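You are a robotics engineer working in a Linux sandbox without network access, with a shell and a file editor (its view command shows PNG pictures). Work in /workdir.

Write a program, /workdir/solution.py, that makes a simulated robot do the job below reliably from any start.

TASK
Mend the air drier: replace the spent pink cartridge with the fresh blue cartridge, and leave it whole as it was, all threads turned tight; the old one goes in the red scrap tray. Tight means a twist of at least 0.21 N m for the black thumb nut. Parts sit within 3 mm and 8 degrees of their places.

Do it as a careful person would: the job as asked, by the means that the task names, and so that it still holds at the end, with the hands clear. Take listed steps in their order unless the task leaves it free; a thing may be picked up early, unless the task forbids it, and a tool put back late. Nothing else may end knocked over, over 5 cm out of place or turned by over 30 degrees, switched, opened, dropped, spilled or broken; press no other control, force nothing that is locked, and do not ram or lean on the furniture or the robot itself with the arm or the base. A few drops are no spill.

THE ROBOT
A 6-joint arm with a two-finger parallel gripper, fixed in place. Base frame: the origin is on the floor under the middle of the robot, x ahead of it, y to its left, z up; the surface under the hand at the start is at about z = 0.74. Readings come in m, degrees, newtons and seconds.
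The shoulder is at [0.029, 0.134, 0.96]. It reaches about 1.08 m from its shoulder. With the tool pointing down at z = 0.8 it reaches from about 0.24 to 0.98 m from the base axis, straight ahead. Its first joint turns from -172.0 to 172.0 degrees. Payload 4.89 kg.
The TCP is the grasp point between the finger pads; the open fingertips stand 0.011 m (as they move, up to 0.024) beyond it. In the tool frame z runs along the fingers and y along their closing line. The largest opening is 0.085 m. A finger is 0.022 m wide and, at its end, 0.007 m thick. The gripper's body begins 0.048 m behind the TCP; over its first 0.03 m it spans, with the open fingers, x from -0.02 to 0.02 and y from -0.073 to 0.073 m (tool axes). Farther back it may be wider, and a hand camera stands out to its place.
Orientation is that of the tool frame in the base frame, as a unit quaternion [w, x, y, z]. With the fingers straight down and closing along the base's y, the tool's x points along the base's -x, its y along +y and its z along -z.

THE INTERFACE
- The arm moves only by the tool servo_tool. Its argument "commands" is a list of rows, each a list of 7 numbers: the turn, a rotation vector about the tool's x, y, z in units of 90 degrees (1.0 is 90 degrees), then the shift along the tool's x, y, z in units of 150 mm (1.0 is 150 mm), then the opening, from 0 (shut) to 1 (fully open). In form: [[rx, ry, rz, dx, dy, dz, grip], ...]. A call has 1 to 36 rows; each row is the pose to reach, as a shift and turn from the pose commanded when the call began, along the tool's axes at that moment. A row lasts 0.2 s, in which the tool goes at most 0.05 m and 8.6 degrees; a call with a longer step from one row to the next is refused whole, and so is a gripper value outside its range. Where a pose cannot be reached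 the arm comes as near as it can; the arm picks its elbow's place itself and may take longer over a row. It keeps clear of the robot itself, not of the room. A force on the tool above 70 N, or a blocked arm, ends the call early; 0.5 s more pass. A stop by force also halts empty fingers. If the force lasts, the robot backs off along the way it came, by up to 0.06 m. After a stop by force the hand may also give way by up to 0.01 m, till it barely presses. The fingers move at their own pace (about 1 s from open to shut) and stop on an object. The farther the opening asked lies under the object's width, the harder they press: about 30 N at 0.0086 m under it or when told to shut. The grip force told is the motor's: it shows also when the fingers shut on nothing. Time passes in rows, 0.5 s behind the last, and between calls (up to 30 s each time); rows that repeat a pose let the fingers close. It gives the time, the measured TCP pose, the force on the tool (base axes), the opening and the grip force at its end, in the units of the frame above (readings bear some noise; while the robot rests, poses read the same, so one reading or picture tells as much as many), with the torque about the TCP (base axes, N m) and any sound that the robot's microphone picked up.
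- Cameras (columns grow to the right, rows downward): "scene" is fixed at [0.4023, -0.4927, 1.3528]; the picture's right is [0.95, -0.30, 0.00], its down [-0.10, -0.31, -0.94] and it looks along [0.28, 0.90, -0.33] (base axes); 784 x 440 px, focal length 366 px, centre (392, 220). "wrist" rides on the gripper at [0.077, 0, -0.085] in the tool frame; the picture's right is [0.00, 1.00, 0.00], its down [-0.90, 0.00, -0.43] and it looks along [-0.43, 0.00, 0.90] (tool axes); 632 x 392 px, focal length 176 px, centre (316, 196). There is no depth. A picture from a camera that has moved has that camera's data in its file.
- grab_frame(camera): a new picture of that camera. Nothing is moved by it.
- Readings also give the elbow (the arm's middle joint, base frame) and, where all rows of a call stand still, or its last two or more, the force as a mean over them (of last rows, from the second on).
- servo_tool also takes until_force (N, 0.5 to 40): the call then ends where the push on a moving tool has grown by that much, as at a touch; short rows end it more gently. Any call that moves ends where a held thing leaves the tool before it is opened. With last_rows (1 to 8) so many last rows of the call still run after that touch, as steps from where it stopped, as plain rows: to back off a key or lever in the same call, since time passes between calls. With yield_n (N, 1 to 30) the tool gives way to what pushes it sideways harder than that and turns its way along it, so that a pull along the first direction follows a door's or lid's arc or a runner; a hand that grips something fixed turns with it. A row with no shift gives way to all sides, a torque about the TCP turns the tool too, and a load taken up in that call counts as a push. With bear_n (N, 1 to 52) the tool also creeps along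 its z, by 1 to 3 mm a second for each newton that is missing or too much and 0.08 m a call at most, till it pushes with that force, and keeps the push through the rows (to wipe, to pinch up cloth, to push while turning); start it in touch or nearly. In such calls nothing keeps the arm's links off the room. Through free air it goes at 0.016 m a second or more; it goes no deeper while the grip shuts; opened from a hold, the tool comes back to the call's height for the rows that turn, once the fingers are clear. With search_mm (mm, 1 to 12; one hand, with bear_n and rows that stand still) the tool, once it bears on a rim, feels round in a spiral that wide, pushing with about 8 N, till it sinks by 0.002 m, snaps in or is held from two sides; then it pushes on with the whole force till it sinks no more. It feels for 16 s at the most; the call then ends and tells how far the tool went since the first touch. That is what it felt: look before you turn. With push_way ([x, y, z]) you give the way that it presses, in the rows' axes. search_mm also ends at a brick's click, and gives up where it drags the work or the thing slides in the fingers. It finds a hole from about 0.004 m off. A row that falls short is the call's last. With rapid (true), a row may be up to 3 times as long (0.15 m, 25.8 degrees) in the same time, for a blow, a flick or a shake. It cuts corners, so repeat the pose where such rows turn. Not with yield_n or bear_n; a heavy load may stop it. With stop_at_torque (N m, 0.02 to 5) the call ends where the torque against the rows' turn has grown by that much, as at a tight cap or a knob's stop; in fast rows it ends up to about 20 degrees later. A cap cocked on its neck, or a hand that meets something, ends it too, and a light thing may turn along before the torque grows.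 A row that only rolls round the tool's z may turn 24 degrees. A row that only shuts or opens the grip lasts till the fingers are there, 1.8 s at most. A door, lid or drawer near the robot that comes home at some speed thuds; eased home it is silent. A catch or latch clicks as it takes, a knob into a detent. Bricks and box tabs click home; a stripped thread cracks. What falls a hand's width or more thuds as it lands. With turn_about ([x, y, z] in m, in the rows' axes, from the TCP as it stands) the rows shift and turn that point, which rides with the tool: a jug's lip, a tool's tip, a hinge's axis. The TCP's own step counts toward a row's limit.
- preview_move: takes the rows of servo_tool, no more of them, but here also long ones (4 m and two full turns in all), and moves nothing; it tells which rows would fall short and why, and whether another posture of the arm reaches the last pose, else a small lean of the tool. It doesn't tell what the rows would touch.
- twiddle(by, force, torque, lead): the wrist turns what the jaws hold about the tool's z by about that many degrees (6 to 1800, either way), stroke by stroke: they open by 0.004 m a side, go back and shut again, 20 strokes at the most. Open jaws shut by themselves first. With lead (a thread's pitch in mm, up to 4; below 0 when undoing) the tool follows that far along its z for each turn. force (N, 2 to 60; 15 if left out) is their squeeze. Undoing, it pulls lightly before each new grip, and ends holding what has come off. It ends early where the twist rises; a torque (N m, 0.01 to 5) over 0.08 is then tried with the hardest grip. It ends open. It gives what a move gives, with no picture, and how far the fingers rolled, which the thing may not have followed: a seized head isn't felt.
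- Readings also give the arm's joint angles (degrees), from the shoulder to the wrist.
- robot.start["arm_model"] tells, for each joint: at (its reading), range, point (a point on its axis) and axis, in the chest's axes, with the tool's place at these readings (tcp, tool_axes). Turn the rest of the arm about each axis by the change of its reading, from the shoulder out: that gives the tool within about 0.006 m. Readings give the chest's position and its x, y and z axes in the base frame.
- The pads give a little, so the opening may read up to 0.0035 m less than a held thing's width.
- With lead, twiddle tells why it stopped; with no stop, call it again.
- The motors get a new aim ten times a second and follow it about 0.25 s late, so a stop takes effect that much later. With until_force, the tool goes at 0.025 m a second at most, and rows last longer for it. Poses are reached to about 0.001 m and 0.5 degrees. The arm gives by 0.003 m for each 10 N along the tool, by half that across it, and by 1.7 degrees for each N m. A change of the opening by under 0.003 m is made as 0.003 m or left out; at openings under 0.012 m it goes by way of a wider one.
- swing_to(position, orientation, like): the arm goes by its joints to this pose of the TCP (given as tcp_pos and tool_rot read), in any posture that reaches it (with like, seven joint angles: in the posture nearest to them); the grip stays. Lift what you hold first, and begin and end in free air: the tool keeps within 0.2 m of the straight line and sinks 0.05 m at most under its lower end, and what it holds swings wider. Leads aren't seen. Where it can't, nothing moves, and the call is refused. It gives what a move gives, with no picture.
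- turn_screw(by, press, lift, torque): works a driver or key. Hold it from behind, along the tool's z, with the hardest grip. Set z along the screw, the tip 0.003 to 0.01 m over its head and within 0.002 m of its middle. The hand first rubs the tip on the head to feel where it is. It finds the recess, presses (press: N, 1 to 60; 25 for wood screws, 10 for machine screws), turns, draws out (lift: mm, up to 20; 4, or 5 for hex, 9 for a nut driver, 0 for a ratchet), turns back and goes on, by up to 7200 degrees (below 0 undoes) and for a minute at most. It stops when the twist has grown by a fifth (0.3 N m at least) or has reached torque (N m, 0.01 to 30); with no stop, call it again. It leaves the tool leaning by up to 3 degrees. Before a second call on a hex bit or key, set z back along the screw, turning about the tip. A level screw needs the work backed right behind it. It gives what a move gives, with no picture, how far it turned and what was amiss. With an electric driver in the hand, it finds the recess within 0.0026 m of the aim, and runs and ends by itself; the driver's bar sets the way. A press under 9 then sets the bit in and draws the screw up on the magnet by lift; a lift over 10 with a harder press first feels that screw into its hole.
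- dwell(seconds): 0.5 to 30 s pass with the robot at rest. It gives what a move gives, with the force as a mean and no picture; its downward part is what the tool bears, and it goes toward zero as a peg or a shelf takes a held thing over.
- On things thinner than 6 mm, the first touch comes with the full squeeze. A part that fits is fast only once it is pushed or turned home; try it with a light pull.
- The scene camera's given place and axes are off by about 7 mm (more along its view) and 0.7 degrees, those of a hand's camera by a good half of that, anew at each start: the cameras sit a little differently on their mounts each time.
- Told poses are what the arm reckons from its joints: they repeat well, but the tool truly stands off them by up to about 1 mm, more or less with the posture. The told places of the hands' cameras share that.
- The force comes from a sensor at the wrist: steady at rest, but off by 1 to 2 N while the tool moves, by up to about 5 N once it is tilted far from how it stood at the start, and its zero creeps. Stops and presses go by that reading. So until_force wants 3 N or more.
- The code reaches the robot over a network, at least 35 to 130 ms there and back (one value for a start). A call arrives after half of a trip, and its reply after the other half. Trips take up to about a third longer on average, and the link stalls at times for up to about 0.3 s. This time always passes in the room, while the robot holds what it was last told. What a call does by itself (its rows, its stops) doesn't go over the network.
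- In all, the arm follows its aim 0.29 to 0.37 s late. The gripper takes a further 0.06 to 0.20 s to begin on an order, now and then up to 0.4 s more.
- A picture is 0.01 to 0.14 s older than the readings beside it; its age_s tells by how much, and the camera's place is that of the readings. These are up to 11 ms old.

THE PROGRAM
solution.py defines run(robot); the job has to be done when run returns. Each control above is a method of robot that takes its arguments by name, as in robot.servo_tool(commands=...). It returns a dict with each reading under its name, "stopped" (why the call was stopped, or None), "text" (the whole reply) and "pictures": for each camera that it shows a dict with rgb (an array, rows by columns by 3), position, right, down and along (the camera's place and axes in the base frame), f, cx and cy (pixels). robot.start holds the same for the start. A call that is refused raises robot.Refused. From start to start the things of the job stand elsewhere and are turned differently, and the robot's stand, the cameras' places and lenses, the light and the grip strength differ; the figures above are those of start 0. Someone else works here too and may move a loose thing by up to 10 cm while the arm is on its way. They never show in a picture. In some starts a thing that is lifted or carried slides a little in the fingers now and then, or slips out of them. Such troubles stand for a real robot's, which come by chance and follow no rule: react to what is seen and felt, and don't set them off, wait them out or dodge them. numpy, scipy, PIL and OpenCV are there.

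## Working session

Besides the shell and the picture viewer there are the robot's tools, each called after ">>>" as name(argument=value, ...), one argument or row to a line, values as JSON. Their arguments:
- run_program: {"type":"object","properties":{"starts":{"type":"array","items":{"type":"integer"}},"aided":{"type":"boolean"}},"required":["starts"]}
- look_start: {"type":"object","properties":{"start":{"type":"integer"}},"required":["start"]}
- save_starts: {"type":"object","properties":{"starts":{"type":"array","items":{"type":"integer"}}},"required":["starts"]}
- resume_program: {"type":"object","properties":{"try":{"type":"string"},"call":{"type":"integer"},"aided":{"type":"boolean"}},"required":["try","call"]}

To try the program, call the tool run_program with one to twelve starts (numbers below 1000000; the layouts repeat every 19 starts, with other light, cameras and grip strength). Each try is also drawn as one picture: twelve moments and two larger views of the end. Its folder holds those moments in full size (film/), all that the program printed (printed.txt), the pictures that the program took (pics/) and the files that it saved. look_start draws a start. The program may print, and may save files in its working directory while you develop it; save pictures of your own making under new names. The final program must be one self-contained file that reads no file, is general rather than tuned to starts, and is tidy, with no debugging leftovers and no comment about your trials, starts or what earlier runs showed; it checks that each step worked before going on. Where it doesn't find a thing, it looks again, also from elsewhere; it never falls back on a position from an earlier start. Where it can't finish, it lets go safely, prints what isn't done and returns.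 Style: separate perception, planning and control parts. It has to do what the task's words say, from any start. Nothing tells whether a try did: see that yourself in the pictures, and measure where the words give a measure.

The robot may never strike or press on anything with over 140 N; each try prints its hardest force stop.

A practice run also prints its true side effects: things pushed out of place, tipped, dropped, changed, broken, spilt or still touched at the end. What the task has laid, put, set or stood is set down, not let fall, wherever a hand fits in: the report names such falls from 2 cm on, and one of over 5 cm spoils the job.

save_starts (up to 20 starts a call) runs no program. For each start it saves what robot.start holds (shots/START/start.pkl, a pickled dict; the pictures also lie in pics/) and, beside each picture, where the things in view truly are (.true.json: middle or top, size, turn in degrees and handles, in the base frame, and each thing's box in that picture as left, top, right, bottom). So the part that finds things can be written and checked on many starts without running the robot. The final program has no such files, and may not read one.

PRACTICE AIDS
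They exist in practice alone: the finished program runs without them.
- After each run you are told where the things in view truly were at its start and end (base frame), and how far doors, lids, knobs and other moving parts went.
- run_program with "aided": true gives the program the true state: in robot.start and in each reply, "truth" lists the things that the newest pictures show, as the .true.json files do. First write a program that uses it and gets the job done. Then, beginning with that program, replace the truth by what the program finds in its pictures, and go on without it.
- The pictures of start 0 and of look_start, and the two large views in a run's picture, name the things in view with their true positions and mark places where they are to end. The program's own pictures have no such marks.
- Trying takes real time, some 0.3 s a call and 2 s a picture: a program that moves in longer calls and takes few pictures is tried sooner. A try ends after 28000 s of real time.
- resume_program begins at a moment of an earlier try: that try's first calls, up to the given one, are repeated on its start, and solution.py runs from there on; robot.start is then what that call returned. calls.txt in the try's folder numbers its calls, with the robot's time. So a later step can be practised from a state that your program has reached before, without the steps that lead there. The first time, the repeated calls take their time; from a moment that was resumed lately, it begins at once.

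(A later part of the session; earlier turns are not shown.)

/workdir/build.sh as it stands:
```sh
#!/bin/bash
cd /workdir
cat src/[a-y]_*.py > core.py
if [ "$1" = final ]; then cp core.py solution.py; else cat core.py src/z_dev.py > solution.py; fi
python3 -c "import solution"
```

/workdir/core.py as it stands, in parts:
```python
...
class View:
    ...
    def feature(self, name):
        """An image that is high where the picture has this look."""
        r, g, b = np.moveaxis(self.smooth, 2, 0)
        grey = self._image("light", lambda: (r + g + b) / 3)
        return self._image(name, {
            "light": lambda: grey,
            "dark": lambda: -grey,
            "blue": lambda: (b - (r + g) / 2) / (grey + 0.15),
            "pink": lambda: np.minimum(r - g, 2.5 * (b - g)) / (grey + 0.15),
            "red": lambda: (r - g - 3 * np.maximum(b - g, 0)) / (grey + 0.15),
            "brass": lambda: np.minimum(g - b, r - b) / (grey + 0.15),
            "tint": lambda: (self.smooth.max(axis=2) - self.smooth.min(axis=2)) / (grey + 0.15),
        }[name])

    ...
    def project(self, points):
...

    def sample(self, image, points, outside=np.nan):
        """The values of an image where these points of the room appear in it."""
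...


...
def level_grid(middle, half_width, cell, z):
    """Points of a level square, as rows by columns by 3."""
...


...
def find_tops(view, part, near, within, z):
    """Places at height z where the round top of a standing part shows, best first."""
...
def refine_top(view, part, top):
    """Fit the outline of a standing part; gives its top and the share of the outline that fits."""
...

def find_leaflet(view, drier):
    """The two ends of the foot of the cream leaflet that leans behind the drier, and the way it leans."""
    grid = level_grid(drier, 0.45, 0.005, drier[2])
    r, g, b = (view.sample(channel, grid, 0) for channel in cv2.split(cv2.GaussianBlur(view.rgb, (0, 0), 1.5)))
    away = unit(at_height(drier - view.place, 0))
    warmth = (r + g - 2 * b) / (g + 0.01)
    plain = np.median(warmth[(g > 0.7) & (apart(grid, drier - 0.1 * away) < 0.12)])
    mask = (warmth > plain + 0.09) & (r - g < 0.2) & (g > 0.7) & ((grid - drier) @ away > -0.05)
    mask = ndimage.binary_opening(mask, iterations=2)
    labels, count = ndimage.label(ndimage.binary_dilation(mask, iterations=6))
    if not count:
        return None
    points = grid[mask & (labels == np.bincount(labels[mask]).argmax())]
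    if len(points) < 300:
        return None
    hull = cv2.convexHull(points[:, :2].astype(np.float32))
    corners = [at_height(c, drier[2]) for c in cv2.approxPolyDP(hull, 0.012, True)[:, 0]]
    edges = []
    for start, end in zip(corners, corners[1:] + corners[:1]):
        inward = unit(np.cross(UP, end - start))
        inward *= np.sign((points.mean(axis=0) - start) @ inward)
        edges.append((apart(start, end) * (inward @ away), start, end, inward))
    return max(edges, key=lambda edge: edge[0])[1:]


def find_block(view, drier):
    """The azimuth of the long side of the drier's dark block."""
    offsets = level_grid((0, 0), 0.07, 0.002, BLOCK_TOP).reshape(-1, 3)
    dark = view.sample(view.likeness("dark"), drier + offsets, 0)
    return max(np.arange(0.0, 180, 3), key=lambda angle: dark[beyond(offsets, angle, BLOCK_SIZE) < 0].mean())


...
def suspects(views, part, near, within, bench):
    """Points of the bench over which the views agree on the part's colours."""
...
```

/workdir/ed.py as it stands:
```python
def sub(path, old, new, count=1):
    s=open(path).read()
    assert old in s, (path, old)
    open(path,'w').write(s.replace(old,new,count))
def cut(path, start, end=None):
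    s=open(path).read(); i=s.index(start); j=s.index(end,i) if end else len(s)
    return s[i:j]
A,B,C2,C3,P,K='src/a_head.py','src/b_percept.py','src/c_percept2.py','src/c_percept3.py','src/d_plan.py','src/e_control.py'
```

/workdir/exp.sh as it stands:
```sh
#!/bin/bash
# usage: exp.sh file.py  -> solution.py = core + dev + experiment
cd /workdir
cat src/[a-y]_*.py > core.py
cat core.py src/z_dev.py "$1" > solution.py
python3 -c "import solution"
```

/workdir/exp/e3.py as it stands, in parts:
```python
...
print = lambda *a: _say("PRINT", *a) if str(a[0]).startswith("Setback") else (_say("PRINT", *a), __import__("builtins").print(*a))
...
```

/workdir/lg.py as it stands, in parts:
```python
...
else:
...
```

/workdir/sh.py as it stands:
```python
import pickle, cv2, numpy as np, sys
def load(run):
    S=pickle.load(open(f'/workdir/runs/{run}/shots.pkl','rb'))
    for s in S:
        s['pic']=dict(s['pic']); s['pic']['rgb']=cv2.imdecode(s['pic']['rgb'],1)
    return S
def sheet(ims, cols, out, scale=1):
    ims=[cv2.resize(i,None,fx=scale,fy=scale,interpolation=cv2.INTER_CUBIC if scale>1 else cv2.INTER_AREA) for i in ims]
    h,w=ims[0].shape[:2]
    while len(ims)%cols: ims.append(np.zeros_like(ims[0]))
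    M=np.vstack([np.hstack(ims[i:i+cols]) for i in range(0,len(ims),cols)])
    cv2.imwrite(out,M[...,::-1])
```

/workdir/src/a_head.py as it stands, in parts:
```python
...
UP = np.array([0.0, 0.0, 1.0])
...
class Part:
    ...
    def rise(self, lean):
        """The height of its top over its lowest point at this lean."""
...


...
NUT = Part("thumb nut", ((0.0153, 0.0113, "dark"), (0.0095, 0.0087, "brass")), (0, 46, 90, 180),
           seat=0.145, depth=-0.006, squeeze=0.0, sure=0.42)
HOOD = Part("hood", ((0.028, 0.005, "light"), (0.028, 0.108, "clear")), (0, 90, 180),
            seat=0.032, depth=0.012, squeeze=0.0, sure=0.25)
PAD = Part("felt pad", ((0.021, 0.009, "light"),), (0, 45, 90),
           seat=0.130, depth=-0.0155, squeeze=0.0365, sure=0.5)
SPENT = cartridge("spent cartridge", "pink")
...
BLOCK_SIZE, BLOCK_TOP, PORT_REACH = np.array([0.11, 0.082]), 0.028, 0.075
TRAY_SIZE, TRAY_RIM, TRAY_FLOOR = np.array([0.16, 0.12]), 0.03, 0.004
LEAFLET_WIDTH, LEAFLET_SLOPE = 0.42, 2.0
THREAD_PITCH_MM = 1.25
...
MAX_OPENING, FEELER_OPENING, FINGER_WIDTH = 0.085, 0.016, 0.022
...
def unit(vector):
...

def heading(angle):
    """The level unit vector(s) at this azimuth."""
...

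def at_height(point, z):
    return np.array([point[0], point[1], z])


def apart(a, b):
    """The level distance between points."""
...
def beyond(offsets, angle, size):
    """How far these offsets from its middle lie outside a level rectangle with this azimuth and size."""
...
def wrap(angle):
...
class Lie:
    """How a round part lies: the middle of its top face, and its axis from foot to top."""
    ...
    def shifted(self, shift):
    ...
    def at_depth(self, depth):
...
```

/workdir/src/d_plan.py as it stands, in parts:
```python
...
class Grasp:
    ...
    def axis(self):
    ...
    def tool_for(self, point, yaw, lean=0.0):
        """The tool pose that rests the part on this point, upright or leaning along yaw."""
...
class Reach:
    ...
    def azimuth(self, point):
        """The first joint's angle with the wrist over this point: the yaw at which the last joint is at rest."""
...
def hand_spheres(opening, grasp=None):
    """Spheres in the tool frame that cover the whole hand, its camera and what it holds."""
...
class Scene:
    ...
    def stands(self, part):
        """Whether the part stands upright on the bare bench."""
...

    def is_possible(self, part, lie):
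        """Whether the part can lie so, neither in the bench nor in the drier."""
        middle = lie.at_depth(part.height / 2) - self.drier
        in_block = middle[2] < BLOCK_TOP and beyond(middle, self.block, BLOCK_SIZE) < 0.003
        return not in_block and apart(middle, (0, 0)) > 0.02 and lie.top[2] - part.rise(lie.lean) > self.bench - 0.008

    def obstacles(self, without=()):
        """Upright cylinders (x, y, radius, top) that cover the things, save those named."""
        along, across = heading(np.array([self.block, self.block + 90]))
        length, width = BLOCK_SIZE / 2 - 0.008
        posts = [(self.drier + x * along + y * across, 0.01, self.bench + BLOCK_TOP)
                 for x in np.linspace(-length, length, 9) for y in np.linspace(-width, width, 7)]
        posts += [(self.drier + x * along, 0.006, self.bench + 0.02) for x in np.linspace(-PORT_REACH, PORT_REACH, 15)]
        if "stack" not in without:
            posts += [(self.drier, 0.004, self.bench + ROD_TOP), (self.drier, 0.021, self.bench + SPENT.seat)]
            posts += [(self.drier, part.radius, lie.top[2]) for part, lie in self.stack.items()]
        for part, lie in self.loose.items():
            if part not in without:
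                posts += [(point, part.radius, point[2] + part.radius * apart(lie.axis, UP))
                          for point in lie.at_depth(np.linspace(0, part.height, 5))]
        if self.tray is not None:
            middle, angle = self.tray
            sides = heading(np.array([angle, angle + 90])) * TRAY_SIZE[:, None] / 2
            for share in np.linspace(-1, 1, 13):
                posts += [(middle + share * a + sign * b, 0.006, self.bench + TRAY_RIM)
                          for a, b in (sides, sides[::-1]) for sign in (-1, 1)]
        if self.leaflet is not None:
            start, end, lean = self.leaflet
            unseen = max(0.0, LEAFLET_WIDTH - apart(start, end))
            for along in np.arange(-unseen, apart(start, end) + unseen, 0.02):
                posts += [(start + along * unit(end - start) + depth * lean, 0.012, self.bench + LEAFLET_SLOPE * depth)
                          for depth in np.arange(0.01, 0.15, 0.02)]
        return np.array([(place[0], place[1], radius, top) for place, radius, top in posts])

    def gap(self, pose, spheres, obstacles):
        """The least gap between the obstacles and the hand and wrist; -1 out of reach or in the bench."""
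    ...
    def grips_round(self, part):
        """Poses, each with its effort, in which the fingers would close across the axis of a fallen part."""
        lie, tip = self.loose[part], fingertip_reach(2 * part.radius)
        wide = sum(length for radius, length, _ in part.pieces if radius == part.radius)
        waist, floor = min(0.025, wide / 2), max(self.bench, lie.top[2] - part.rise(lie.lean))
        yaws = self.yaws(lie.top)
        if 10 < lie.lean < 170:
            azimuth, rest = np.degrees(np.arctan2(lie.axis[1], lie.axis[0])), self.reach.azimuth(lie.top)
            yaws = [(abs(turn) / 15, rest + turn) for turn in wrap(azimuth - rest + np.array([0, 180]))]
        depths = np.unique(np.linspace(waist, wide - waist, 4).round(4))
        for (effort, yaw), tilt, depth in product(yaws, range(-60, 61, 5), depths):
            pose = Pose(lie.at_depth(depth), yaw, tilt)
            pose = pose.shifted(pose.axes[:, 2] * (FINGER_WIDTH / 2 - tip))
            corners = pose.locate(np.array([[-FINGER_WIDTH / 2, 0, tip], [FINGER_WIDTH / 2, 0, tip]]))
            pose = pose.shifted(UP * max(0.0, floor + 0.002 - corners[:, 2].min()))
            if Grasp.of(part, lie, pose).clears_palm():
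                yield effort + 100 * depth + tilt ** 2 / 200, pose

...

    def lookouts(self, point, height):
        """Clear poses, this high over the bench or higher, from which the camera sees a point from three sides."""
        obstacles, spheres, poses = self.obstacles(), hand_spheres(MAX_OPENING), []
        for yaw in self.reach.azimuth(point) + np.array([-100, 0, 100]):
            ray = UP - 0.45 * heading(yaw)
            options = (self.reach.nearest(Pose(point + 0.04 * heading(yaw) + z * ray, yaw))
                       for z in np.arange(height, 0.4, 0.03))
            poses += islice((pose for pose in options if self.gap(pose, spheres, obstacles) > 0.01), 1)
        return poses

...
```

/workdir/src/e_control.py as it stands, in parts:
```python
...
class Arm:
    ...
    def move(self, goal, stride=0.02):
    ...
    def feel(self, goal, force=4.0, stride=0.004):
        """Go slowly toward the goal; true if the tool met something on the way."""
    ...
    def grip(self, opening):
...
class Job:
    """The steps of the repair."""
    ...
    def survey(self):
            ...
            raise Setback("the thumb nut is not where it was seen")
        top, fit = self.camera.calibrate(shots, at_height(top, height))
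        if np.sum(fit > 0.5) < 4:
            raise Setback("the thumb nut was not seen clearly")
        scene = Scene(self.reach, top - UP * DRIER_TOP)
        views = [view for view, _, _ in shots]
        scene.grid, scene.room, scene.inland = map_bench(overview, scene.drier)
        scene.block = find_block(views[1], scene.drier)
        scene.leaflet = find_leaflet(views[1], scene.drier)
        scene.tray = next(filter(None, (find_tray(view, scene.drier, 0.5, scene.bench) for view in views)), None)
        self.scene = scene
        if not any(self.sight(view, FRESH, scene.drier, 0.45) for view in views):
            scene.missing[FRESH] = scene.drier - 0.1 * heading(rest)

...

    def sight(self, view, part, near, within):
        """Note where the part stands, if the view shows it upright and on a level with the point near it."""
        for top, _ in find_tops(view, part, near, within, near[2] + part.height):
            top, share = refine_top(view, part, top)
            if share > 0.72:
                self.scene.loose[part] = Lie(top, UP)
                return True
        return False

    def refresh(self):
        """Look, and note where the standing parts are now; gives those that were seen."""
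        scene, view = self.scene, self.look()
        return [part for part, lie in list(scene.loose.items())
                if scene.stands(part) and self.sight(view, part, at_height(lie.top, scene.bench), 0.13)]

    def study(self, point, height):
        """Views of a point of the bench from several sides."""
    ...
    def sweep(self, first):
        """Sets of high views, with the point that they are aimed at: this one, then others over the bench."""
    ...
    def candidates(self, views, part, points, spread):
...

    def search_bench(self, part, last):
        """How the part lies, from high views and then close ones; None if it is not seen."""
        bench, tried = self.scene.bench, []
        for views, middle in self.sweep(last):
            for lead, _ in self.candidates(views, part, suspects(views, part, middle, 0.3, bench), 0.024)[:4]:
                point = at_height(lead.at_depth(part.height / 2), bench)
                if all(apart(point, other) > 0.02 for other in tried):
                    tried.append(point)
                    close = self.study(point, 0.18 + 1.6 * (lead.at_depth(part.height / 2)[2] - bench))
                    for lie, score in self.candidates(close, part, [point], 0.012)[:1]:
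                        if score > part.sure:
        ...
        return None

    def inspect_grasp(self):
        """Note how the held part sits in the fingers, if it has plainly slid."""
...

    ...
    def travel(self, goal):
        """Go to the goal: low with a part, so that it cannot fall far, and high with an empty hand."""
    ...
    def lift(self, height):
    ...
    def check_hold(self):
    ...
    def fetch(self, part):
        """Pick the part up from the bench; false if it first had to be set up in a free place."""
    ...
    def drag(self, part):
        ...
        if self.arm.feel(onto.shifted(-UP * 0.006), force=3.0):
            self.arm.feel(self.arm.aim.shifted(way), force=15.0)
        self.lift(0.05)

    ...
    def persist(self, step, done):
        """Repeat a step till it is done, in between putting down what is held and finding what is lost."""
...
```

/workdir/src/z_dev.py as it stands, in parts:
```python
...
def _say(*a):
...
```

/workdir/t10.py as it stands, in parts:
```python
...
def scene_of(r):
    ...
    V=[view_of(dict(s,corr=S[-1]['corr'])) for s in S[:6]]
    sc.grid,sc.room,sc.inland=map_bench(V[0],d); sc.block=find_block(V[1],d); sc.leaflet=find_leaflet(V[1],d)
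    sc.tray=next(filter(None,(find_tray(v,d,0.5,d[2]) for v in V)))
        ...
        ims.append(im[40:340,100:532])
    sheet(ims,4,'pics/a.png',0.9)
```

```bash
cd /workdir && python3 lg.py 016_start0 92 100; echo; python3 lg.py 016_start8 132 138; echo; python3 lg.py 016_start2 200 226; echo;  python3 lg.py 016_start9 128 140
```

```text
92 t=409.7 scrap>take_off>lift> .6679 .41 1.0082 23.5 -.1 . F -.6 1.2 -1.0 w .0418 29.3
 T pink .667 .41 .976 0
93 t=413.1 _scrap>travel>carry .6982 .235 .8997 23.5 .4 .2 F -.4 1.5 .4 w .0484 .1
 T pad .613 .336 .745 0 pink .624 .301 .767 82
DROP spent cartridge .03 -.175 .085
94 t=414.7 scrap>travel> .6982 .2351 .8998 23.5 .4 . F -.61 1.54 .47 w .0105 .2 heard: thud
 T pad .613 .336 .744 0 pink .285 .017 .05 69
95 t=416.6 check_hold>release>grip> .6982 .2351 .8998 23.5 .4 . F -.63 1.56 .49 w .0648 .0
 T pink .389 .014 .021 90
96 t=418.8 check_hold>release>lift> .6976 .235 .9648 23.5 .3 -.1 F -.7 1.0 -.3 w .0648 .1
SETBACK the spent cartridge has left the fingers
PRINT Setback: the spent cartridge has left the fingers.
97 t=420.2 _recover>recover>grip> .6976 .235 .9649 23.5 .4 . F -.69 .85 -.12 w .0853 .0
98 t=424.5 sweep>study>travel> .7014 .344 1.0703 -91.1 . -.2 F -.65 .84 .33 w .0853 .0
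99 recover>search_bench>sweep>study>look PIC wrist
100 t=428.2 sweep>study>travel> .5912 .2189 1.0708 8.8 -.1 -.3 F -.59 1.2 .19 w .0853 .1

132 t=519.3 fit>fetch>lift> .735 -.0939 .85 -19.3 -.2 -.2 F -.2 -.6 -.8 w .0412 34.3
 T blue .735 -.094 .818 0
133 t=523.5 fit>slide_on>travel>carry .7285 -.2592 1.0089 -19.3 -.1 -. F .0 -.6 .2 w .0488 .1 heard: thud
 T pad .727 -.289 .781 0 blue .656 -.135 .77 97
DROP fresh cartridge .001 .029 .195
134 t=525.1 fit>slide_on>travel> .7285 -.2591 1.0088 -19.3 -.2 -.2 F -.05 -.31 .18 w .0092 .0
 T blue .758 .224 .442 101
135 t=527.0 check_hold>release>grip> .7285 -.2591 1.0088 -19.3 -.2 -.2 F -.07 -.31 .19 w .0644 .1 heard: thud thud thud
 T blue .75 .222 .021 90
136 t=529.2 check_hold>release>lift> .7285 -.2593 1.0744 -19.3 -.1 -.1 F .1 -1.0 -.3 w .0644 .1
SETBACK the fresh cartridge has left the fingers
PRINT Setback: the fresh cartridge has left the fingers.
137 t=530.9 recover>feel_seat>travel> .7268 -.2887 1.0689 -34.1 .3 .3 F .06 -.68 .34 w .0644 .1
138 t=532.8 recover>feel_seat>feel_top>grip> .7266 -.2888 1.0679 -34.1 .3 .3 F .2 -.43 .49 w .0156 .1

200 t=677.6 fit>fetch>take>feel> .6211 .4113 .8421 25.1 -30.2 -.2 F .2 -.2 -.6 w .0847 .0
201 t=679.5 fit>fetch>take>grip> .6212 .4113 .8423 25.1 -30.2 -.2 F .28 -.31 -.38 w .0416 36.7
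202 t=681.2 fetch>take>release>grip> .6212 .4113 .8423 25.1 -30.2 -.2 F .17 -.26 -.45 w .0788 .1
203 t=683.5 take>release>lift> .6209 .4115 .9098 25.1 -30.1 -.2 F .4 -.3 -1.7 w .0788 .1
SETBACK the fingers missed the hood
PRINT Setback: the fingers missed the hood.
204 t=685.6 recover>feel_seat>travel> .6174 .4104 .9494 25.1 .2 -. F .63 .36 -1.06 w .0788 .0
205 t=687.6 recover>feel_seat>feel_top>grip> .6174 .4104 .9493 25.1 .2 -. F .15 .22 -1.03 w .0161 .0
206 t=691.3 recover>feel_seat>feel_top>feel> .6176 .4105 .9042 25.1 .2 -. F -.5 -.2 -.7 w .0161 .1
207 t=692.8 recover>feel_seat>feel_top>move> .6184 .4101 .9491 25.1 .2 -. F .1 .3 -1.2 w .0161 .1
208 t=694.9 _recover>recover>grip> .6184 .4102 .949 25.1 .2 -. F -.11 .05 -1.22 w .0851 .0
209 t=699.0 sweep>study>travel> .5923 .5162 1.0709 -74.7 -. -.2 F -.12 -.34 -1.01 w .0851 .0
210 recover>search_bench>sweep>study>look PIC wrist
211 t=702.9 sweep>study>travel> .523 .365 1.0714 25.2 . .2 F .04 .06 -.94 w .0851 .1
212 recover>search_bench>sweep>study>look PIC wrist
213 t=706.9 sweep>study>travel> .6833 .3233 1.0717 125.2 -.2 .3 F .02 .25 -.89 w .0851 .1
214 recover>search_bench>sweep>study>look PIC wrist
215 t=718.3 search_bench>study>travel> .4972 .4916 1.011 -70.4 -. -.2 F .02 -.23 -.59 w .0851 .1
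216 _recover>recover>search_bench>study>look PIC wrist
 T pad .618 .41 .781 0
217 t=722.1 search_bench>study>travel> .4532 .3753 1.0104 29.3 .1 .2 F -.1 .17 -1.17 w .0851 .0
218 _recover>recover>search_bench>study>look PIC wrist
219 t=725.9 search_bench>study>travel> .5758 .3528 1.0112 129.4 -.4 -. F -.28 .26 -.89 w .0851 .0
220 _recover>recover>search_bench>study>look PIC wrist
FOUND hood array.525 .416 .798 2
221 fit>fetch>refresh>look PIC wrist
222 t=728.9 fit>fetch>grip> .5758 .3528 1.0112 129.3 -.4 -. F -.45 .37 -1.07 w .0851 .0
223 t=732.4 fit>fetch>travel> .6177 .4204 .9092 55.9 -30.2 .2 F -.1 -.76 -.78 w .0851 .0
224 fit>fetch>refresh>look PIC wrist
225 t=734.6 fit>fetch>travel> .6196 .4113 .9091 25.6 -30. .4 F .13 .35 -1.23 w .0851 .1
226 fit>fetch>refresh>look PIC wrist

128 t=535.3 search_bench>study>travel> .6429 -.41 .9548 -45.9 .2 -.2 F .04 .07 -.14 w .0852 .1
129 _recover>recover>search_bench>study>look PIC wrist
130 t=539.3 search_bench>study>travel> .6482 -.4958 .9549 54. -. -.3 F -.01 .34 .01 w .0852 .1
131 _recover>recover>search_bench>study>look PIC wrist
FOUND spent cartridge array .679 -.451 .763 90
132 scrap>fetch>refresh>look PIC wrist
133 t=543.4 scrap>fetch>grip> .6482 -.4957 .9549 54. .1 -.3 F -.03 .44 -.06 w .0704 .0
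134 t=545.6 fetch>rescue>drag>grip> .6482 -.4957 .9549 54. .1 -.3 F -.04 .44 -.05 w .0156 .0
135 t=549.2 rescue>drag>travel> .6791 -.4516 .8376 -16.1 -.2 .1 F .37 .02 -.17 w .0156 .1
136 t=552.1 fetch>rescue>drag>feel> .6793 -.4516 .8054 -16.1 -.2 .1 F -.1 .4 .8 w .0156 .1 row 10: TOUCH
137 t=555.1 fetch>rescue>drag>feel> .7175 -.4627 .8055 -16.1 -.2 .1 F -.2 .5 .1 w .0156 .1
138 t=557.3 rescue>drag>lift> .7174 -.4622 .8554 -16.1 -.2 .1 F -.1 .0 -.2 w .0156 .0
139 t=559.5 _recover>recover>grip> .7177 -.4627 .8556 -16.1 -.2 .1 F .17 .19 -.18 w .0852 .1
140 t=564.5 sweep>study>travel> .8056 -.3546 1.0702 -142.4 -.2 .4 F .11 .43 .03 w .0852 .0
```

```bash
cd /workdir && cat > pv.py <<'E'
# pv.py RUN n1 n2 ... : sheet of shots
from sh import *
run=sys.argv[1]; out=[]
cur=run; S={s['n']:s for s in load(run)}
for a in sys.argv[2:]:
    if 'start' in a: S={s['n']:s for s in load(a)}; continue
    im=S[int(a)]['pic']['rgb'].copy(); cv2.putText(im,a,(5,20),0,0.6,(255,255,0),2); out.append(im[:330,60:572])
sheet(out,3,'pics/a.png',0.85)
E
python3 lg.py 016_start1 72 98 | grep -E "PIC|T |FOUND" ; python3 lg.py 016_start3 25 58 | grep -E "PIC|T |FOUND"; python3 lg.py 016_start3 262 280;  python3 lg.py 016_start4 100 126 | grep -E "PIC|T |FOUND"
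```

```text
 T pad .813 -.181 .784 37
 T pad .813 -.18 .781 25
PRINT Setback: the felt pad has left the fingers.
82 recover>search_bench>sweep>study>look PIC wrist
84 recover>search_bench>sweep>study>look PIC wrist
86 recover>search_bench>sweep>study>look PIC wrist
88 _recover>recover>search_bench>study>look PIC wrist
90 _recover>recover>search_bench>study>look PIC wrist
92 _recover>recover>search_bench>study>look PIC wrist
FOUND felt pad array .807 -.356 .769 72
 T pad .813 -.18 .78 25
 T pink .798 -.217 .976 0
 T pink .691 -.374 .782 0
 T nut .875 -.233 .778 0
PRINT Setback: the thumb nut has left the fingers.
31 recover>search_bench>sweep>study>look PIC wrist
33 recover>search_bench>sweep>study>look PIC wrist
35 recover>search_bench>sweep>study>look PIC wrist
37 recover>search_bench>sweep>study>look PIC wrist
39 recover>search_bench>sweep>study>look PIC wrist
 T pad .868 -.288 .781 0
41 recover>search_bench>sweep>study>look PIC wrist
43 recover>search_bench>sweep>study>look PIC wrist
45 recover>search_bench>sweep>study>look PIC wrist
47 recover>search_bench>sweep>study>look PIC wrist
49 recover>search_bench>sweep>study>look PIC wrist
51 recover>search_bench>sweep>study>look PIC wrist
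53 recover>search_bench>sweep>study>look PIC wrist
FOUND thumb nut None
 T hood .87 -.29 .834 1 pink .868 -.289 .828 0
262 _recover>recover>search_bench>study>look PIC wrist
263 t=836.9 search_bench>study>travel> .8704 -.2371 1.0094 80. -. . F .43 .17 -.34 w .0851 .2
264 _recover>recover>search_bench>study>look PIC wrist
FOUND hood array .885 -.157 .796 2
265 fit>fetch>refresh>look PIC wrist
266 t=840.6 fit>fetch>grip> .8704 -.2371 1.0095 80. -. . F .42 .17 -.37 w .0851 .1
267 t=845.2 fit>fetch>travel> .871 -.2843 .9078 -43.3 29.9 .1 F .08 -.36 .21 w .0851 .0
268 fit>fetch>refresh>look PIC wrist
 T pad .868 -.289 .781 0
SETBACK the hood is not where it was
PRINT Setback: the hood is not where it was.
269 t=847.7 recover>feel_seat>travel> .8694 -.2865 .9478 -28.4 .1 -.2 F -.08 .31 -.67 w .0851 .1
270 t=849.7 recover>feel_seat>feel_top>grip> .8694 -.2865 .9478 -28.4 .1 -.2 F .45 .06 -.87 w .0161 .1
271 t=853.3 recover>feel_seat>feel_top>feel> .8696 -.2868 .9032 -28.4 .1 -.2 F .2 -.3 -.3 w .0161 .0
272 t=854.8 recover>feel_seat>feel_top>move> .8684 -.2869 .948 -28.4 .1 -.2 F .3 .0 -.8 w .0161 .0
273 t=856.8 _recover>recover>grip> .8687 -.2869 .9481 -28.4 -.1 -.3 F .03 -.03 -1.01 w .0851 .0
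274 t=860.7 sweep>study>travel> .8791 -.1864 1.0704 -128.3 -.2 .1 F -.08 .14 -.31 w .0851 .0
275 recover>search_bench>sweep>study>look PIC wrist
276 t=864.4 sweep>study>travel> .7753 -.2335 1.0704 -28.2 -.1 .2 F .28 .2 -.19 w .0851 .1
277 recover>search_bench>sweep>study>look PIC wrist
278 t=868.1 sweep>study>travel> .8092 -.374 1.0692 71.8 -. .2 F .44 .17 -.47 w .0851 .0
279 recover>search_bench>sweep>study>look PIC wrist
280 t=881.7 search_bench>study>travel> .92 -.0857 1.0092 -119.9 -.2 -.3 F .8 -.53 -.41 w .0851 .0
PRINT Setback: the spent cartridge has left the fingers.
106 recover>search_bench>sweep>study>look PIC wrist
108 recover>search_bench>sweep>study>look PIC wrist
110 recover>search_bench>sweep>study>look PIC wrist
112 _recover>recover>search_bench>study>look PIC wrist
114 _recover>recover>search_bench>study>look PIC wrist
116 _recover>recover>search_bench>study>look PIC wrist
FOUND spent cartridge array .822 -.527 .761 91
117 scrap>fetch>refresh>look PIC wrist
PRINT Stuck: the hand cannot get at the fallen spent cartridge.
119 fit>fetch>refresh>look PIC wrist
122 fit>fetch>refresh>look PIC wrist
```

```bash
cd /workdir && python3 pv.py 016_start1 84 88 90 016_start3 31 33 35 016_start4 108 112 114
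```

```text
(no output)
```

View /workdir/pics/a.png

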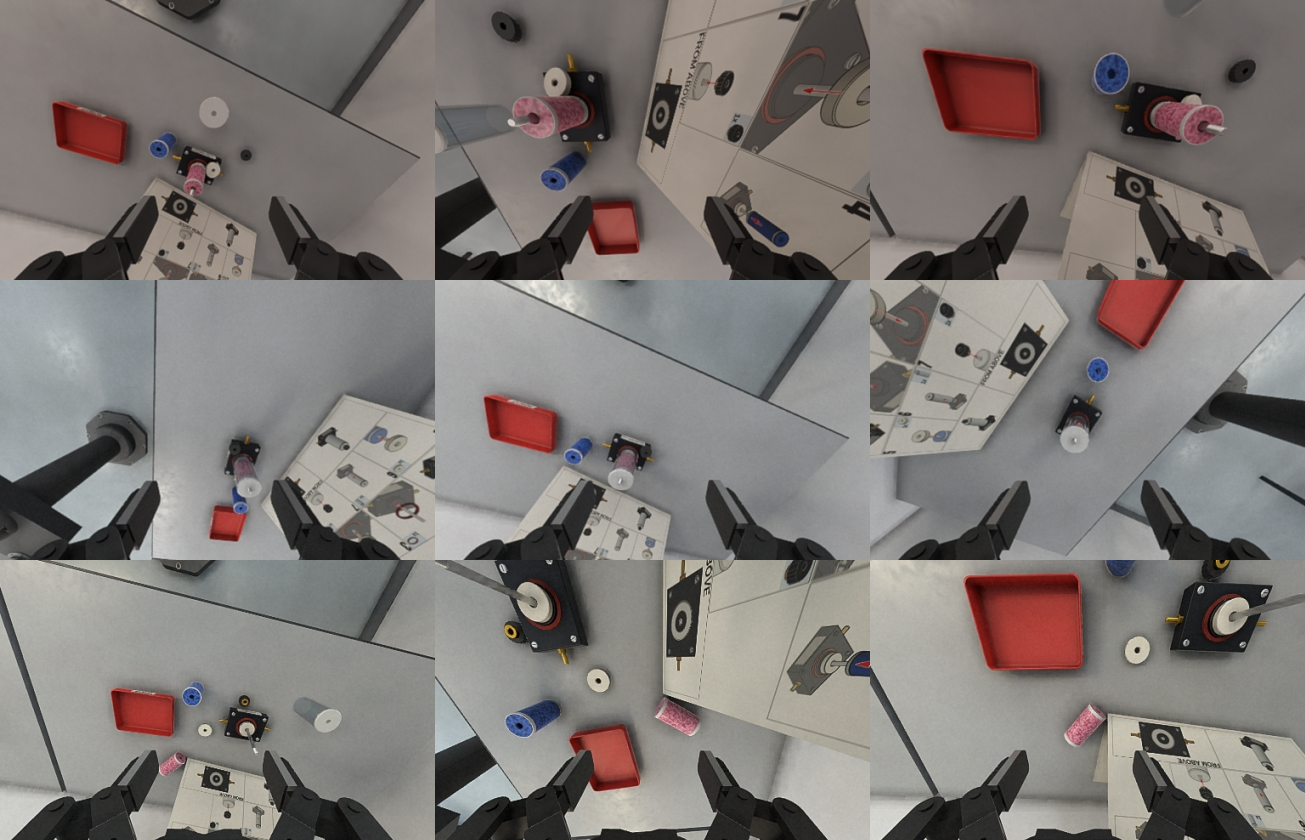

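```bash
cd /workdir && cat > t11.py <<'E'
from t10 import *
ims=[]
for r in sys.argv[1:]:
    sc,V,S=scene_of(r)
    tl=[t for s in S for t in (s['truth'] or []) if t['name']=='leaflet']
    a,b,lean=sc.leaflet
    ang=np.degrees(np.arctan2(*(b-a)[1::-1]))
    txt=''
    if tl:
        t=tl[0]; c=np.array(t['centre']); u=heading(t['turn'] if 'turn' in t else [v for k,v in t.items() if 'turn' in k or 'yaw' in k][0]); n=np.cross(UP,u)
        txt=f"along {np.sort([(a-c)@u,(b-c)@u]).round(3)} across {np.round([(a-c)@n,(b-c)@n],3)} {t.get('size')}"
    print(r,round(apart(a,b),3),txt)
    for k in (0,1):
        im=S[k]['pic']['rgb'].copy(); p,q=V[k].project(np.array([a,b])).astype(int); cv2.line(im,tuple(p),tuple(q),(0,255,0),2); ims.append(im)
sheet(ims[:12],4,'pics/a.png',0.55)
E
python3 t11.py 016_start{0,1,2,3,4,5,6,7,8,9} 014_start{12,13,14,16,17,18} 015_start15
```

```text
016_start0 0.357 along [-0.144  0.212] across [-0.09  -0.086] [0.42, 0.193, 0.265]
016_start1 0.298 along [-0.089  0.209] across [-0.092 -0.09 ] [0.42, 0.193, 0.265]
016_start2 0.373 along [-0.174  0.199] across [-0.098 -0.098] [0.42, 0.193, 0.265]
016_start3 0.257 along [-0.201  0.056] across [-0.094 -0.094] [0.42, 0.193, 0.265]
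016_start4 0.355 along [-0.148  0.207] across [-0.094 -0.092] [0.42, 0.193, 0.265]
016_start5 0.279 along [-0.092  0.187] across [-0.093 -0.095] [0.42, 0.193, 0.265]
016_start6 0.303 along [-0.13   0.173] across [-0.089 -0.087] [0.42, 0.193, 0.265]
016_start7 0.278 along [-0.077  0.201] across [-0.093 -0.094] [0.42, 0.193, 0.265]
016_start8 0.277 along [-0.218  0.059] across [-0.086 -0.091] [0.42, 0.193, 0.265]
016_start9 0.415 along [-0.21   0.205] across [-0.091 -0.093] [0.42, 0.193, 0.265]
014_start12 0.386 along [-0.202  0.183] across [-0.092 -0.092] [0.42, 0.193, 0.265]
014_start13 0.393 along [-0.192  0.2  ] across [-0.087 -0.097] [0.42, 0.193, 0.265]
014_start14 0.158 along [-0.131  0.027] across [-0.092 -0.092] [0.42, 0.193, 0.265]
014_start16 0.354 along [-0.154  0.2  ] across [-0.095 -0.087] [0.42, 0.193, 0.265]
014_start17 0.403 along [-0.2    0.203] across [-0.094 -0.091] [0.42, 0.193, 0.265]
014_start18 0.266 along [-0.209  0.057] across [-0.09  -0.094] [0.42, 0.193, 0.265]
015_start15 0.415 along [-0.215  0.2  ] across [-0.085 -0.093] [0.42, 0.193, 0.265]
```

View /workdir/pics/a.png

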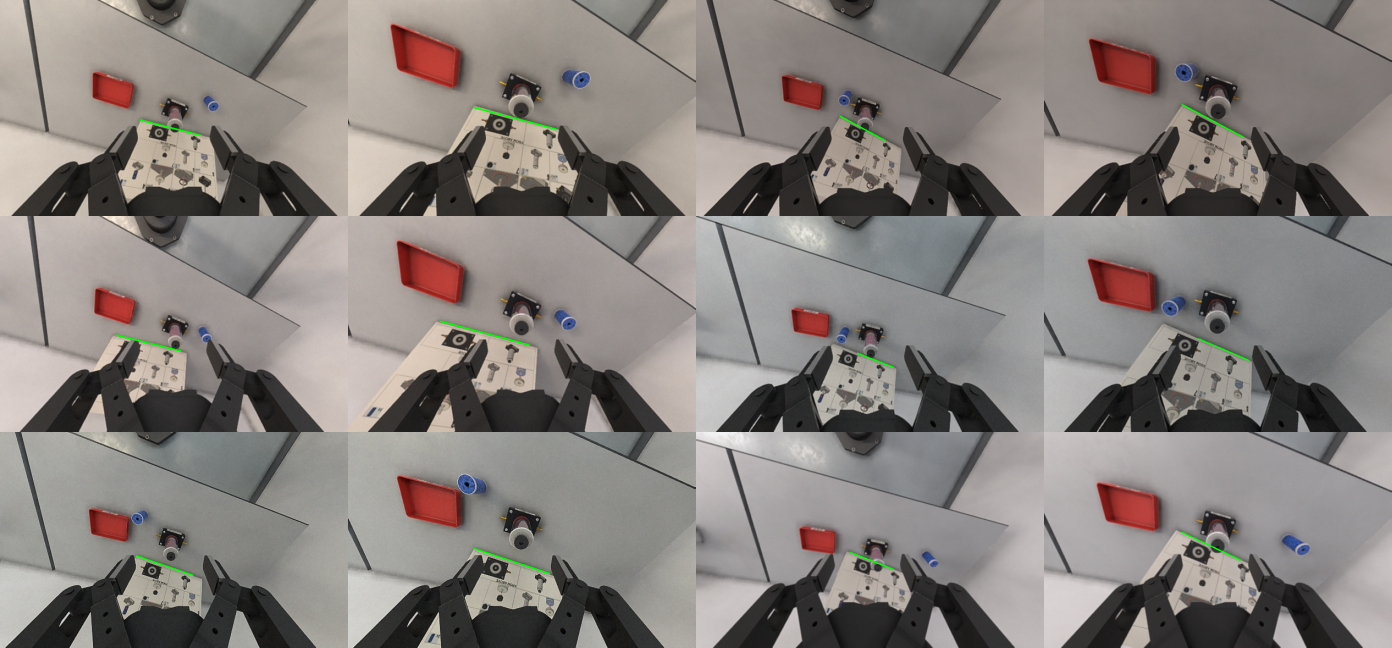

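```bash
cd /workdir && python3 - <<'E'
from ed import *
old=cut(C2,"def find_leaflet","def find_block")
new='''def find_leaflet_foot(view, drier):
    """A point on the foot of the cream leaflet that leans behind the drier, and the azimuth of its lean."""
    grid = level_grid(drier, 0.45, 0.005, drier[2])
    warmth, light, tint = (view.sample(view.feature(name), grid, 0) for name in ("warm", "light", "tint"))
    away = unit(at_height(drier - view.place, 0))
    plain = np.median(warmth[(light > 0.7) & (apart(grid, drier - 0.1 * away) < 0.12)])
    mask = (warmth > plain + 0.09) & (tint < 0.35) & (light > 0.7) & ((grid - drier) @ away > -0.05)
    mask = ndimage.binary_opening(mask, iterations=2)
    if mask.sum() < 300:
        return None
    labels, _ = ndimage.label(ndimage.binary_dilation(mask, iterations=6))
    points = grid[mask & (labels == np.bincount(labels[mask]).argmax())]
    hull = cv2.convexHull(points[:, :2].astype(np.float32))
    corners = [at_height(corner, drier[2]) for corner in cv2.approxPolyDP(hull, 0.012, True)[:, 0]]
    edges = []
    for start, end in pairwise(corners + corners[:1]):
        inward = np.cross(UP, end - start)
        inward *= np.sign((points.mean(axis=0) - start) @ inward)
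        edges.append((inward @ away, (start + end) / 2, azimuth_of(inward)))
    return max(edges, key=lambda edge: edge[0])[1:]


def find_leaflet(views, drier):
    """The middle of the leaflet's foot and the azimuth of its lean; the first view has to face it."""
    if not (foot := find_leaflet_foot(views[0], drier)):
        return None
    point, lean = foot
    line = point + np.arange(-0.45, 0.45, 0.005)[:, None] * heading(lean + 90)
    margin, before = line + 0.005 * (heading(lean) + LEAFLET_SLOPE * UP), line - 0.025 * heading(lean)
    votes = np.zeros(len(line))
    for view in views:
        warmth, light = (view.sample(view.feature(name), np.array([margin, before]), 0) for name in ("warm", "light"))
        votes += np.clip((warmth[0] - warmth[1]) / 0.05 - 1, -1, 1) * (light > 0.55).all(axis=0)
    return line[ndimage.uniform_filter1d(votes, round(LEAFLET_SIZE[1] / 0.005), mode="constant").argmax()], lean


'''
sub(C2,old,new)
sub(B,'''            "tint": lambda''','''            "warm": lambda: ndimage.gaussian_filter((r + g - 2 * b) / (g + 0.01), 1.3),
            "tint": lambda''')
sub(A,"LEAFLET_WIDTH, LEAFLET_SLOPE = 0.42, 2.0","LEAFLET_SIZE, LEAFLET_SLOPE = np.array([0.19, 0.42]), 2.0")
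sub(A,"def at_height(point, z):",'''def azimuth_of(vector):
    return np.degrees(np.arctan2(vector[1], vector[0]))


def at_height(point, z):''')
old=cut(P,"            start, end, lean = self.leaflet","        return np.array([(place[0]")
new='''            foot, lean = self.leaflet
            posts += [(foot + along * heading(lean + 90) + depth * heading(lean), 0.012, self.bench + LEAFLET_SLOPE * depth)
                      for along in np.linspace(-0.5, 0.5, 22) * LEAFLET_SIZE[1] for depth in np.arange(0.01, 0.15, 0.02)]
'''
sub(P,old,new)
sub(P,"np.degrees(np.arctan2(lie.axis[1], lie.axis[0]))","azimuth_of(lie.axis)")
old=cut(P,"    def is_possible","    def obstacles")
new='''    def is_possible(self, part, lie):
        """Whether the part can lie so: not in the bench, not in the drier, not a drawing on the leaflet."""
        middle = lie.at_depth(part.height / 2)
        if self.leaflet is not None:
            foot, lean = self.leaflet
            if beyond(middle - foot - heading(lean) * LEAFLET_SIZE[0] / 2, lean, LEAFLET_SIZE) < -0.007:
                return False
        if middle[2] < self.bench + BLOCK_TOP and beyond(middle - self.drier, self.block, BLOCK_SIZE) < 0.003:
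            return False
        return apart(middle, self.drier) > 0.02 and lie.top[2] - part.rise(lie.lean) > self.bench - 0.008

    def shows_another(self, eye, point, part):
        """Whether the top of some other thing lies on the line from the eye through this point."""
        tops = [lie.top for other, lie in (self.stack | self.loose).items() if other is not part]
        offsets = np.array([*tops, self.drier + UP * SPENT.seat]) - eye
        return np.linalg.norm(np.cross(offsets, unit(point - eye)), axis=1).min() < 0.015

'''
sub(P,old,new)
old=cut(P,"    def lookouts","            ray = UP")
new='''    def lookouts(self, point, height):
        """Clear poses, this high over a point or higher, from which the camera sees it from three sides."""
        obstacles, spheres, poses = self.obstacles(), hand_spheres(MAX_OPENING), []
        rest, turns = self.reach.azimuth(point), np.array([-100, 0, 100])
        if 0.02 < apart(point, self.drier) < 0.09:
            turns = np.sort(wrap(azimuth_of(self.drier - point) - rest + 0.7 * turns)).clip(-160, 160)
        for yaw in rest + turns:
'''
sub(P,old,new)
sub(K,"scene.leaflet = find_leaflet(views[1], scene.drier)","scene.leaflet = find_leaflet([views[1], overview, *views[2:]], scene.drier)")
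old=cut(K,"    def sight(self","    def refresh")
new='''    def sight(self, view, part, near, within):
        """Note where the part stands, if the view shows it upright and on a level with the point near it."""
        tops = [top for top, _ in find_tops(view, part, near, within, near[2] + part.height)]
        for top in sorted(tops, key=partial(apart, near)):
            if apart(top, near) < 0.01 or not self.scene.shows_another(view.place, top, part):
                top, share = refine_top(view, part, top)
                if share > 0.72:
                    self.scene.loose[part] = Lie(top, UP)
                    return True
        return False

'''
sub(K,old,new)
old=cut(K,"    def search_bench","    def inspect_grasp")
new='''    def leads(self, part, last):
        """Lies that the part may have: from high views of the bench, and from views of the drier's block."""
        scene = self.scene
        for count, (views, middle) in enumerate(self.sweep(last)):
            yield from self.candidates(views, part, suspects(views, part, middle, 0.3, scene.bench), 0.024)[:4]
            if count == 0:
                top = scene.drier + UP * BLOCK_TOP
                ring = top + 0.045 * heading(scene.block + np.arange(0, 360, 45))
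                yield from self.candidates(self.study(top, 0.18), part, ring, 0.018)[:3]

    def search_bench(self, part, last):
        """How the part lies, from close views of each lead; None if it is not seen."""
        scene, tried = self.scene, []
        for lead, _ in self.leads(part, last):
            middle = lead.at_depth(part.height / 2)
            on_block = middle[2] > scene.bench + BLOCK_TOP and beyond(middle - scene.drier, scene.block, BLOCK_SIZE) < 0
            point = at_height(middle, scene.bench + BLOCK_TOP * on_block)
            if all(np.linalg.norm(point - other) > 0.02 for other in tried):
                tried.append(point)
                close = self.study(point, 0.16 + 1.6 * (middle - point)[2] + 0.02 * (not on_block))
                for lie, score in self.candidates(close, part, [point], 0.012)[:1]:
                    if score > part.sure:
                        return lie
        return None

'''
sub(K,old,new)
sub(K,'''            self.arm.feel(self.arm.aim.shifted(way), force=15.0)
''','''            self.arm.move(self.arm.aim.shifted(-UP * 0.0015))
            self.arm.feel(self.arm.aim.shifted(way), force=15.0)
''')
E
sed -i 's/sc.leaflet=find_leaflet(V\[1\],d)/sc.leaflet=find_leaflet([V[1],V[0],*V[2:]],d)/' t10.py
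cat > t11.py <<'E'
from t10 import *
for r in sys.argv[1:]:
    sc,V,S=scene_of(r)
    t=[t for s in S for t in (s['truth'] or []) if t['name']=='leaflet'][0]
    a,lean=sc.leaflet
    c=np.array(t['centre']); tn=t['turn'] if 'turn' in t else [v for k,v in t.items() if 'turn' in k or 'yaw' in k][0]; u=heading(tn); n=np.cross(UP,u)
    print(r,np.round([(a-c)@u,(a-c)@n],3),round(wrap(lean-90-tn),1),end=' | ')
E
./build.sh; python3 t11.py 016_start{0,1,2,3,4,5,6,7,8,9} 014_start{12,13,14,16,17,18,31,40,1,5,7,9} 015_start{15,3,4,8} 012_start{10,11,19,24,26}
```

```text
016_start0 [ 0.004 -0.088] 0.6 | 016_start1 [-0.    -0.092] 0.3 | 016_start2 [-0.002 -0.089] 1.4 | 016_start3 [-0.    -0.091] 0.7 | 016_start4 [ 0.002 -0.09 ] -0.3 | 016_start5 [-0.001 -0.091] -0.7 | 016_start6 [-0.016 -0.09 ] -0.2 | 016_start7 [-0.002 -0.092] 0.5 | 016_start8 [-0.012 -0.087] -0.4 | 016_start9 [-0.007 -0.092] -0.2 | 014_start12 [-0.007 -0.089] -0.0 | 014_start13 [-0.002 -0.092] -1.4 | 014_start14 [ 0.005 -0.091] -0.1 | 014_start16 [ 0.   -0.09] 1.8 | 014_start17 [-0.004 -0.092] 0.4 | 014_start18 [-0.006 -0.093] -0.8 | 014_start31 [-0.004 -0.085] -0.3 | 014_start40 [-0.002 -0.095] -0.2 | 014_start1 [ 0.003 -0.091] 0.8 | 014_start5 [-0.001 -0.091] -0.7 | 014_start7 [ 0.    -0.093] -0.1 | 014_start9 [-0.006 -0.094] -0.7 | 015_start15 [-0.003 -0.089] -1.2 | 015_start3 [-0.005 -0.089] -2.2 | 015_start4 [ 0.004 -0.091] -0.1 | 015_start8 [-0.011 -0.091] 0.2 | Traceback (most recent call last):
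  File "/workdir/t11.py", line 3, in <module>
    sc,V,S=scene_of(r)
           ~~~~~~~~^^^
  File "/workdir/t10.py", line 4, in scene_of
    S=load(r); d=S[-1]['drier']; n=int(r.split('start')[1])%19
  File "/workdir/sh.py", line 3, in load
    S=pickle.load(open(f'/workdir/runs/{run}/shots.pkl','rb'))
                  ~~~~^^^^^^^^^^^^^^^^^^^^^^^^^^^^^^^^^^^^^^^
FileNotFoundError: [Errno 2] No such file or directory: '/workdir/runs/012_start10/shots.pkl'
```

```bash
cd /workdir && python3 - <<'E'
from ed import *
sub(K,"sorted(tops, key=partial(apart, near))","sorted(tops, key=lambda top: apart(top, near) > 0.01)")
E
cat > exp/e4.py <<'E'


# ---- experiment: let parts go just over the block, and next to things ----
import random as _random
MOST_ROUNDS = 14
_recover0 = Job.recover
def _recover(self, part):
    _recover0(self, part)
    s = self.scene
    lie = s.loose.get(part) or s.stack.get(part)
    _say("FOUND", part.name, "rod" if part in s.stack else "", lie and (np.round(lie.at_depth(part.height / 2), 3), round(lie.lean)))
Job.recover = _recover
print = lambda *a: _say("PRINT", *a)
def _drop_on_block(j, part):
    s = j.scene
    if part not in s.loose: return
    if not j.persist(lambda: j.fetch(part) and None, lambda: part not in s.loose or s.stands(part)): return
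    for _ in range(3):
        try:
            if j.fetch(part): break
        except (Setback, Impasse):
            j.persist(lambda: None, lambda: True)
    if j.grasp is None: return
    spheres, obs = hand_spheres(2 * part.radius + 0.006, None), s.obstacles()
    low = max([p.radius for p in s.stack] + [0.024]) + part.radius + 0.003
    for k in range(300):
        off = _random.uniform(low, 0.062) * heading(_random.uniform(0, 360))
        if beyond(off, s.block, BLOCK_SIZE) > -0.004: continue
        point = s.drier + off + UP * (BLOCK_TOP + 0.02 + k * 0.0002)
        tool = j.grasp.tool_for(point, s.reach.azimuth(point) + _random.uniform(-160, 160))
        if min(s.gap(tool.shifted(UP * z), spheres, obs) for z in (0, .02, .04, .06)) > 0.001:
            break
    else:
        return j.persist(lambda: None, lambda: True)
    try:
        j.travel(tool.shifted(UP * 0.15)); j.arm.move(tool, 0.01); j.check_hold()
        j.arm.grip(2 * part.radius + 0.006)
        _say("DROP", part.name, np.round(point - s.drier, 3))
        j.grasp = None; s.missing[part] = point
        j.lift(0.15)
    except Setback: pass
    def step():
        if j.fetch(part): pass
    j.persist(step, lambda: part in s.loose and s.stands(part))
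def _mend(j):
    j.persist(j.survey, lambda: j.scene is not None)
    s = j.scene
    _random.seed(int(s.drier[0] * 1e7))
    j.persist(partial(j.take_off, NUT), partial(s.is_off, NUT))
    for _ in range(2): _drop_on_block(j, NUT)
    for p in (HOOD, PAD): j.persist(partial(j.take_off, p), partial(s.is_off, p))
    for p in (PAD, PAD, NUT): _drop_on_block(j, p)
    j.persist(j.scrap, partial(s.in_tray, SPENT))
    for p in (PAD, NUT): _drop_on_block(j, p)
    return []
Job.mend = _mend
E
./exp.sh exp/e4.py
```

```text
(no output)
```

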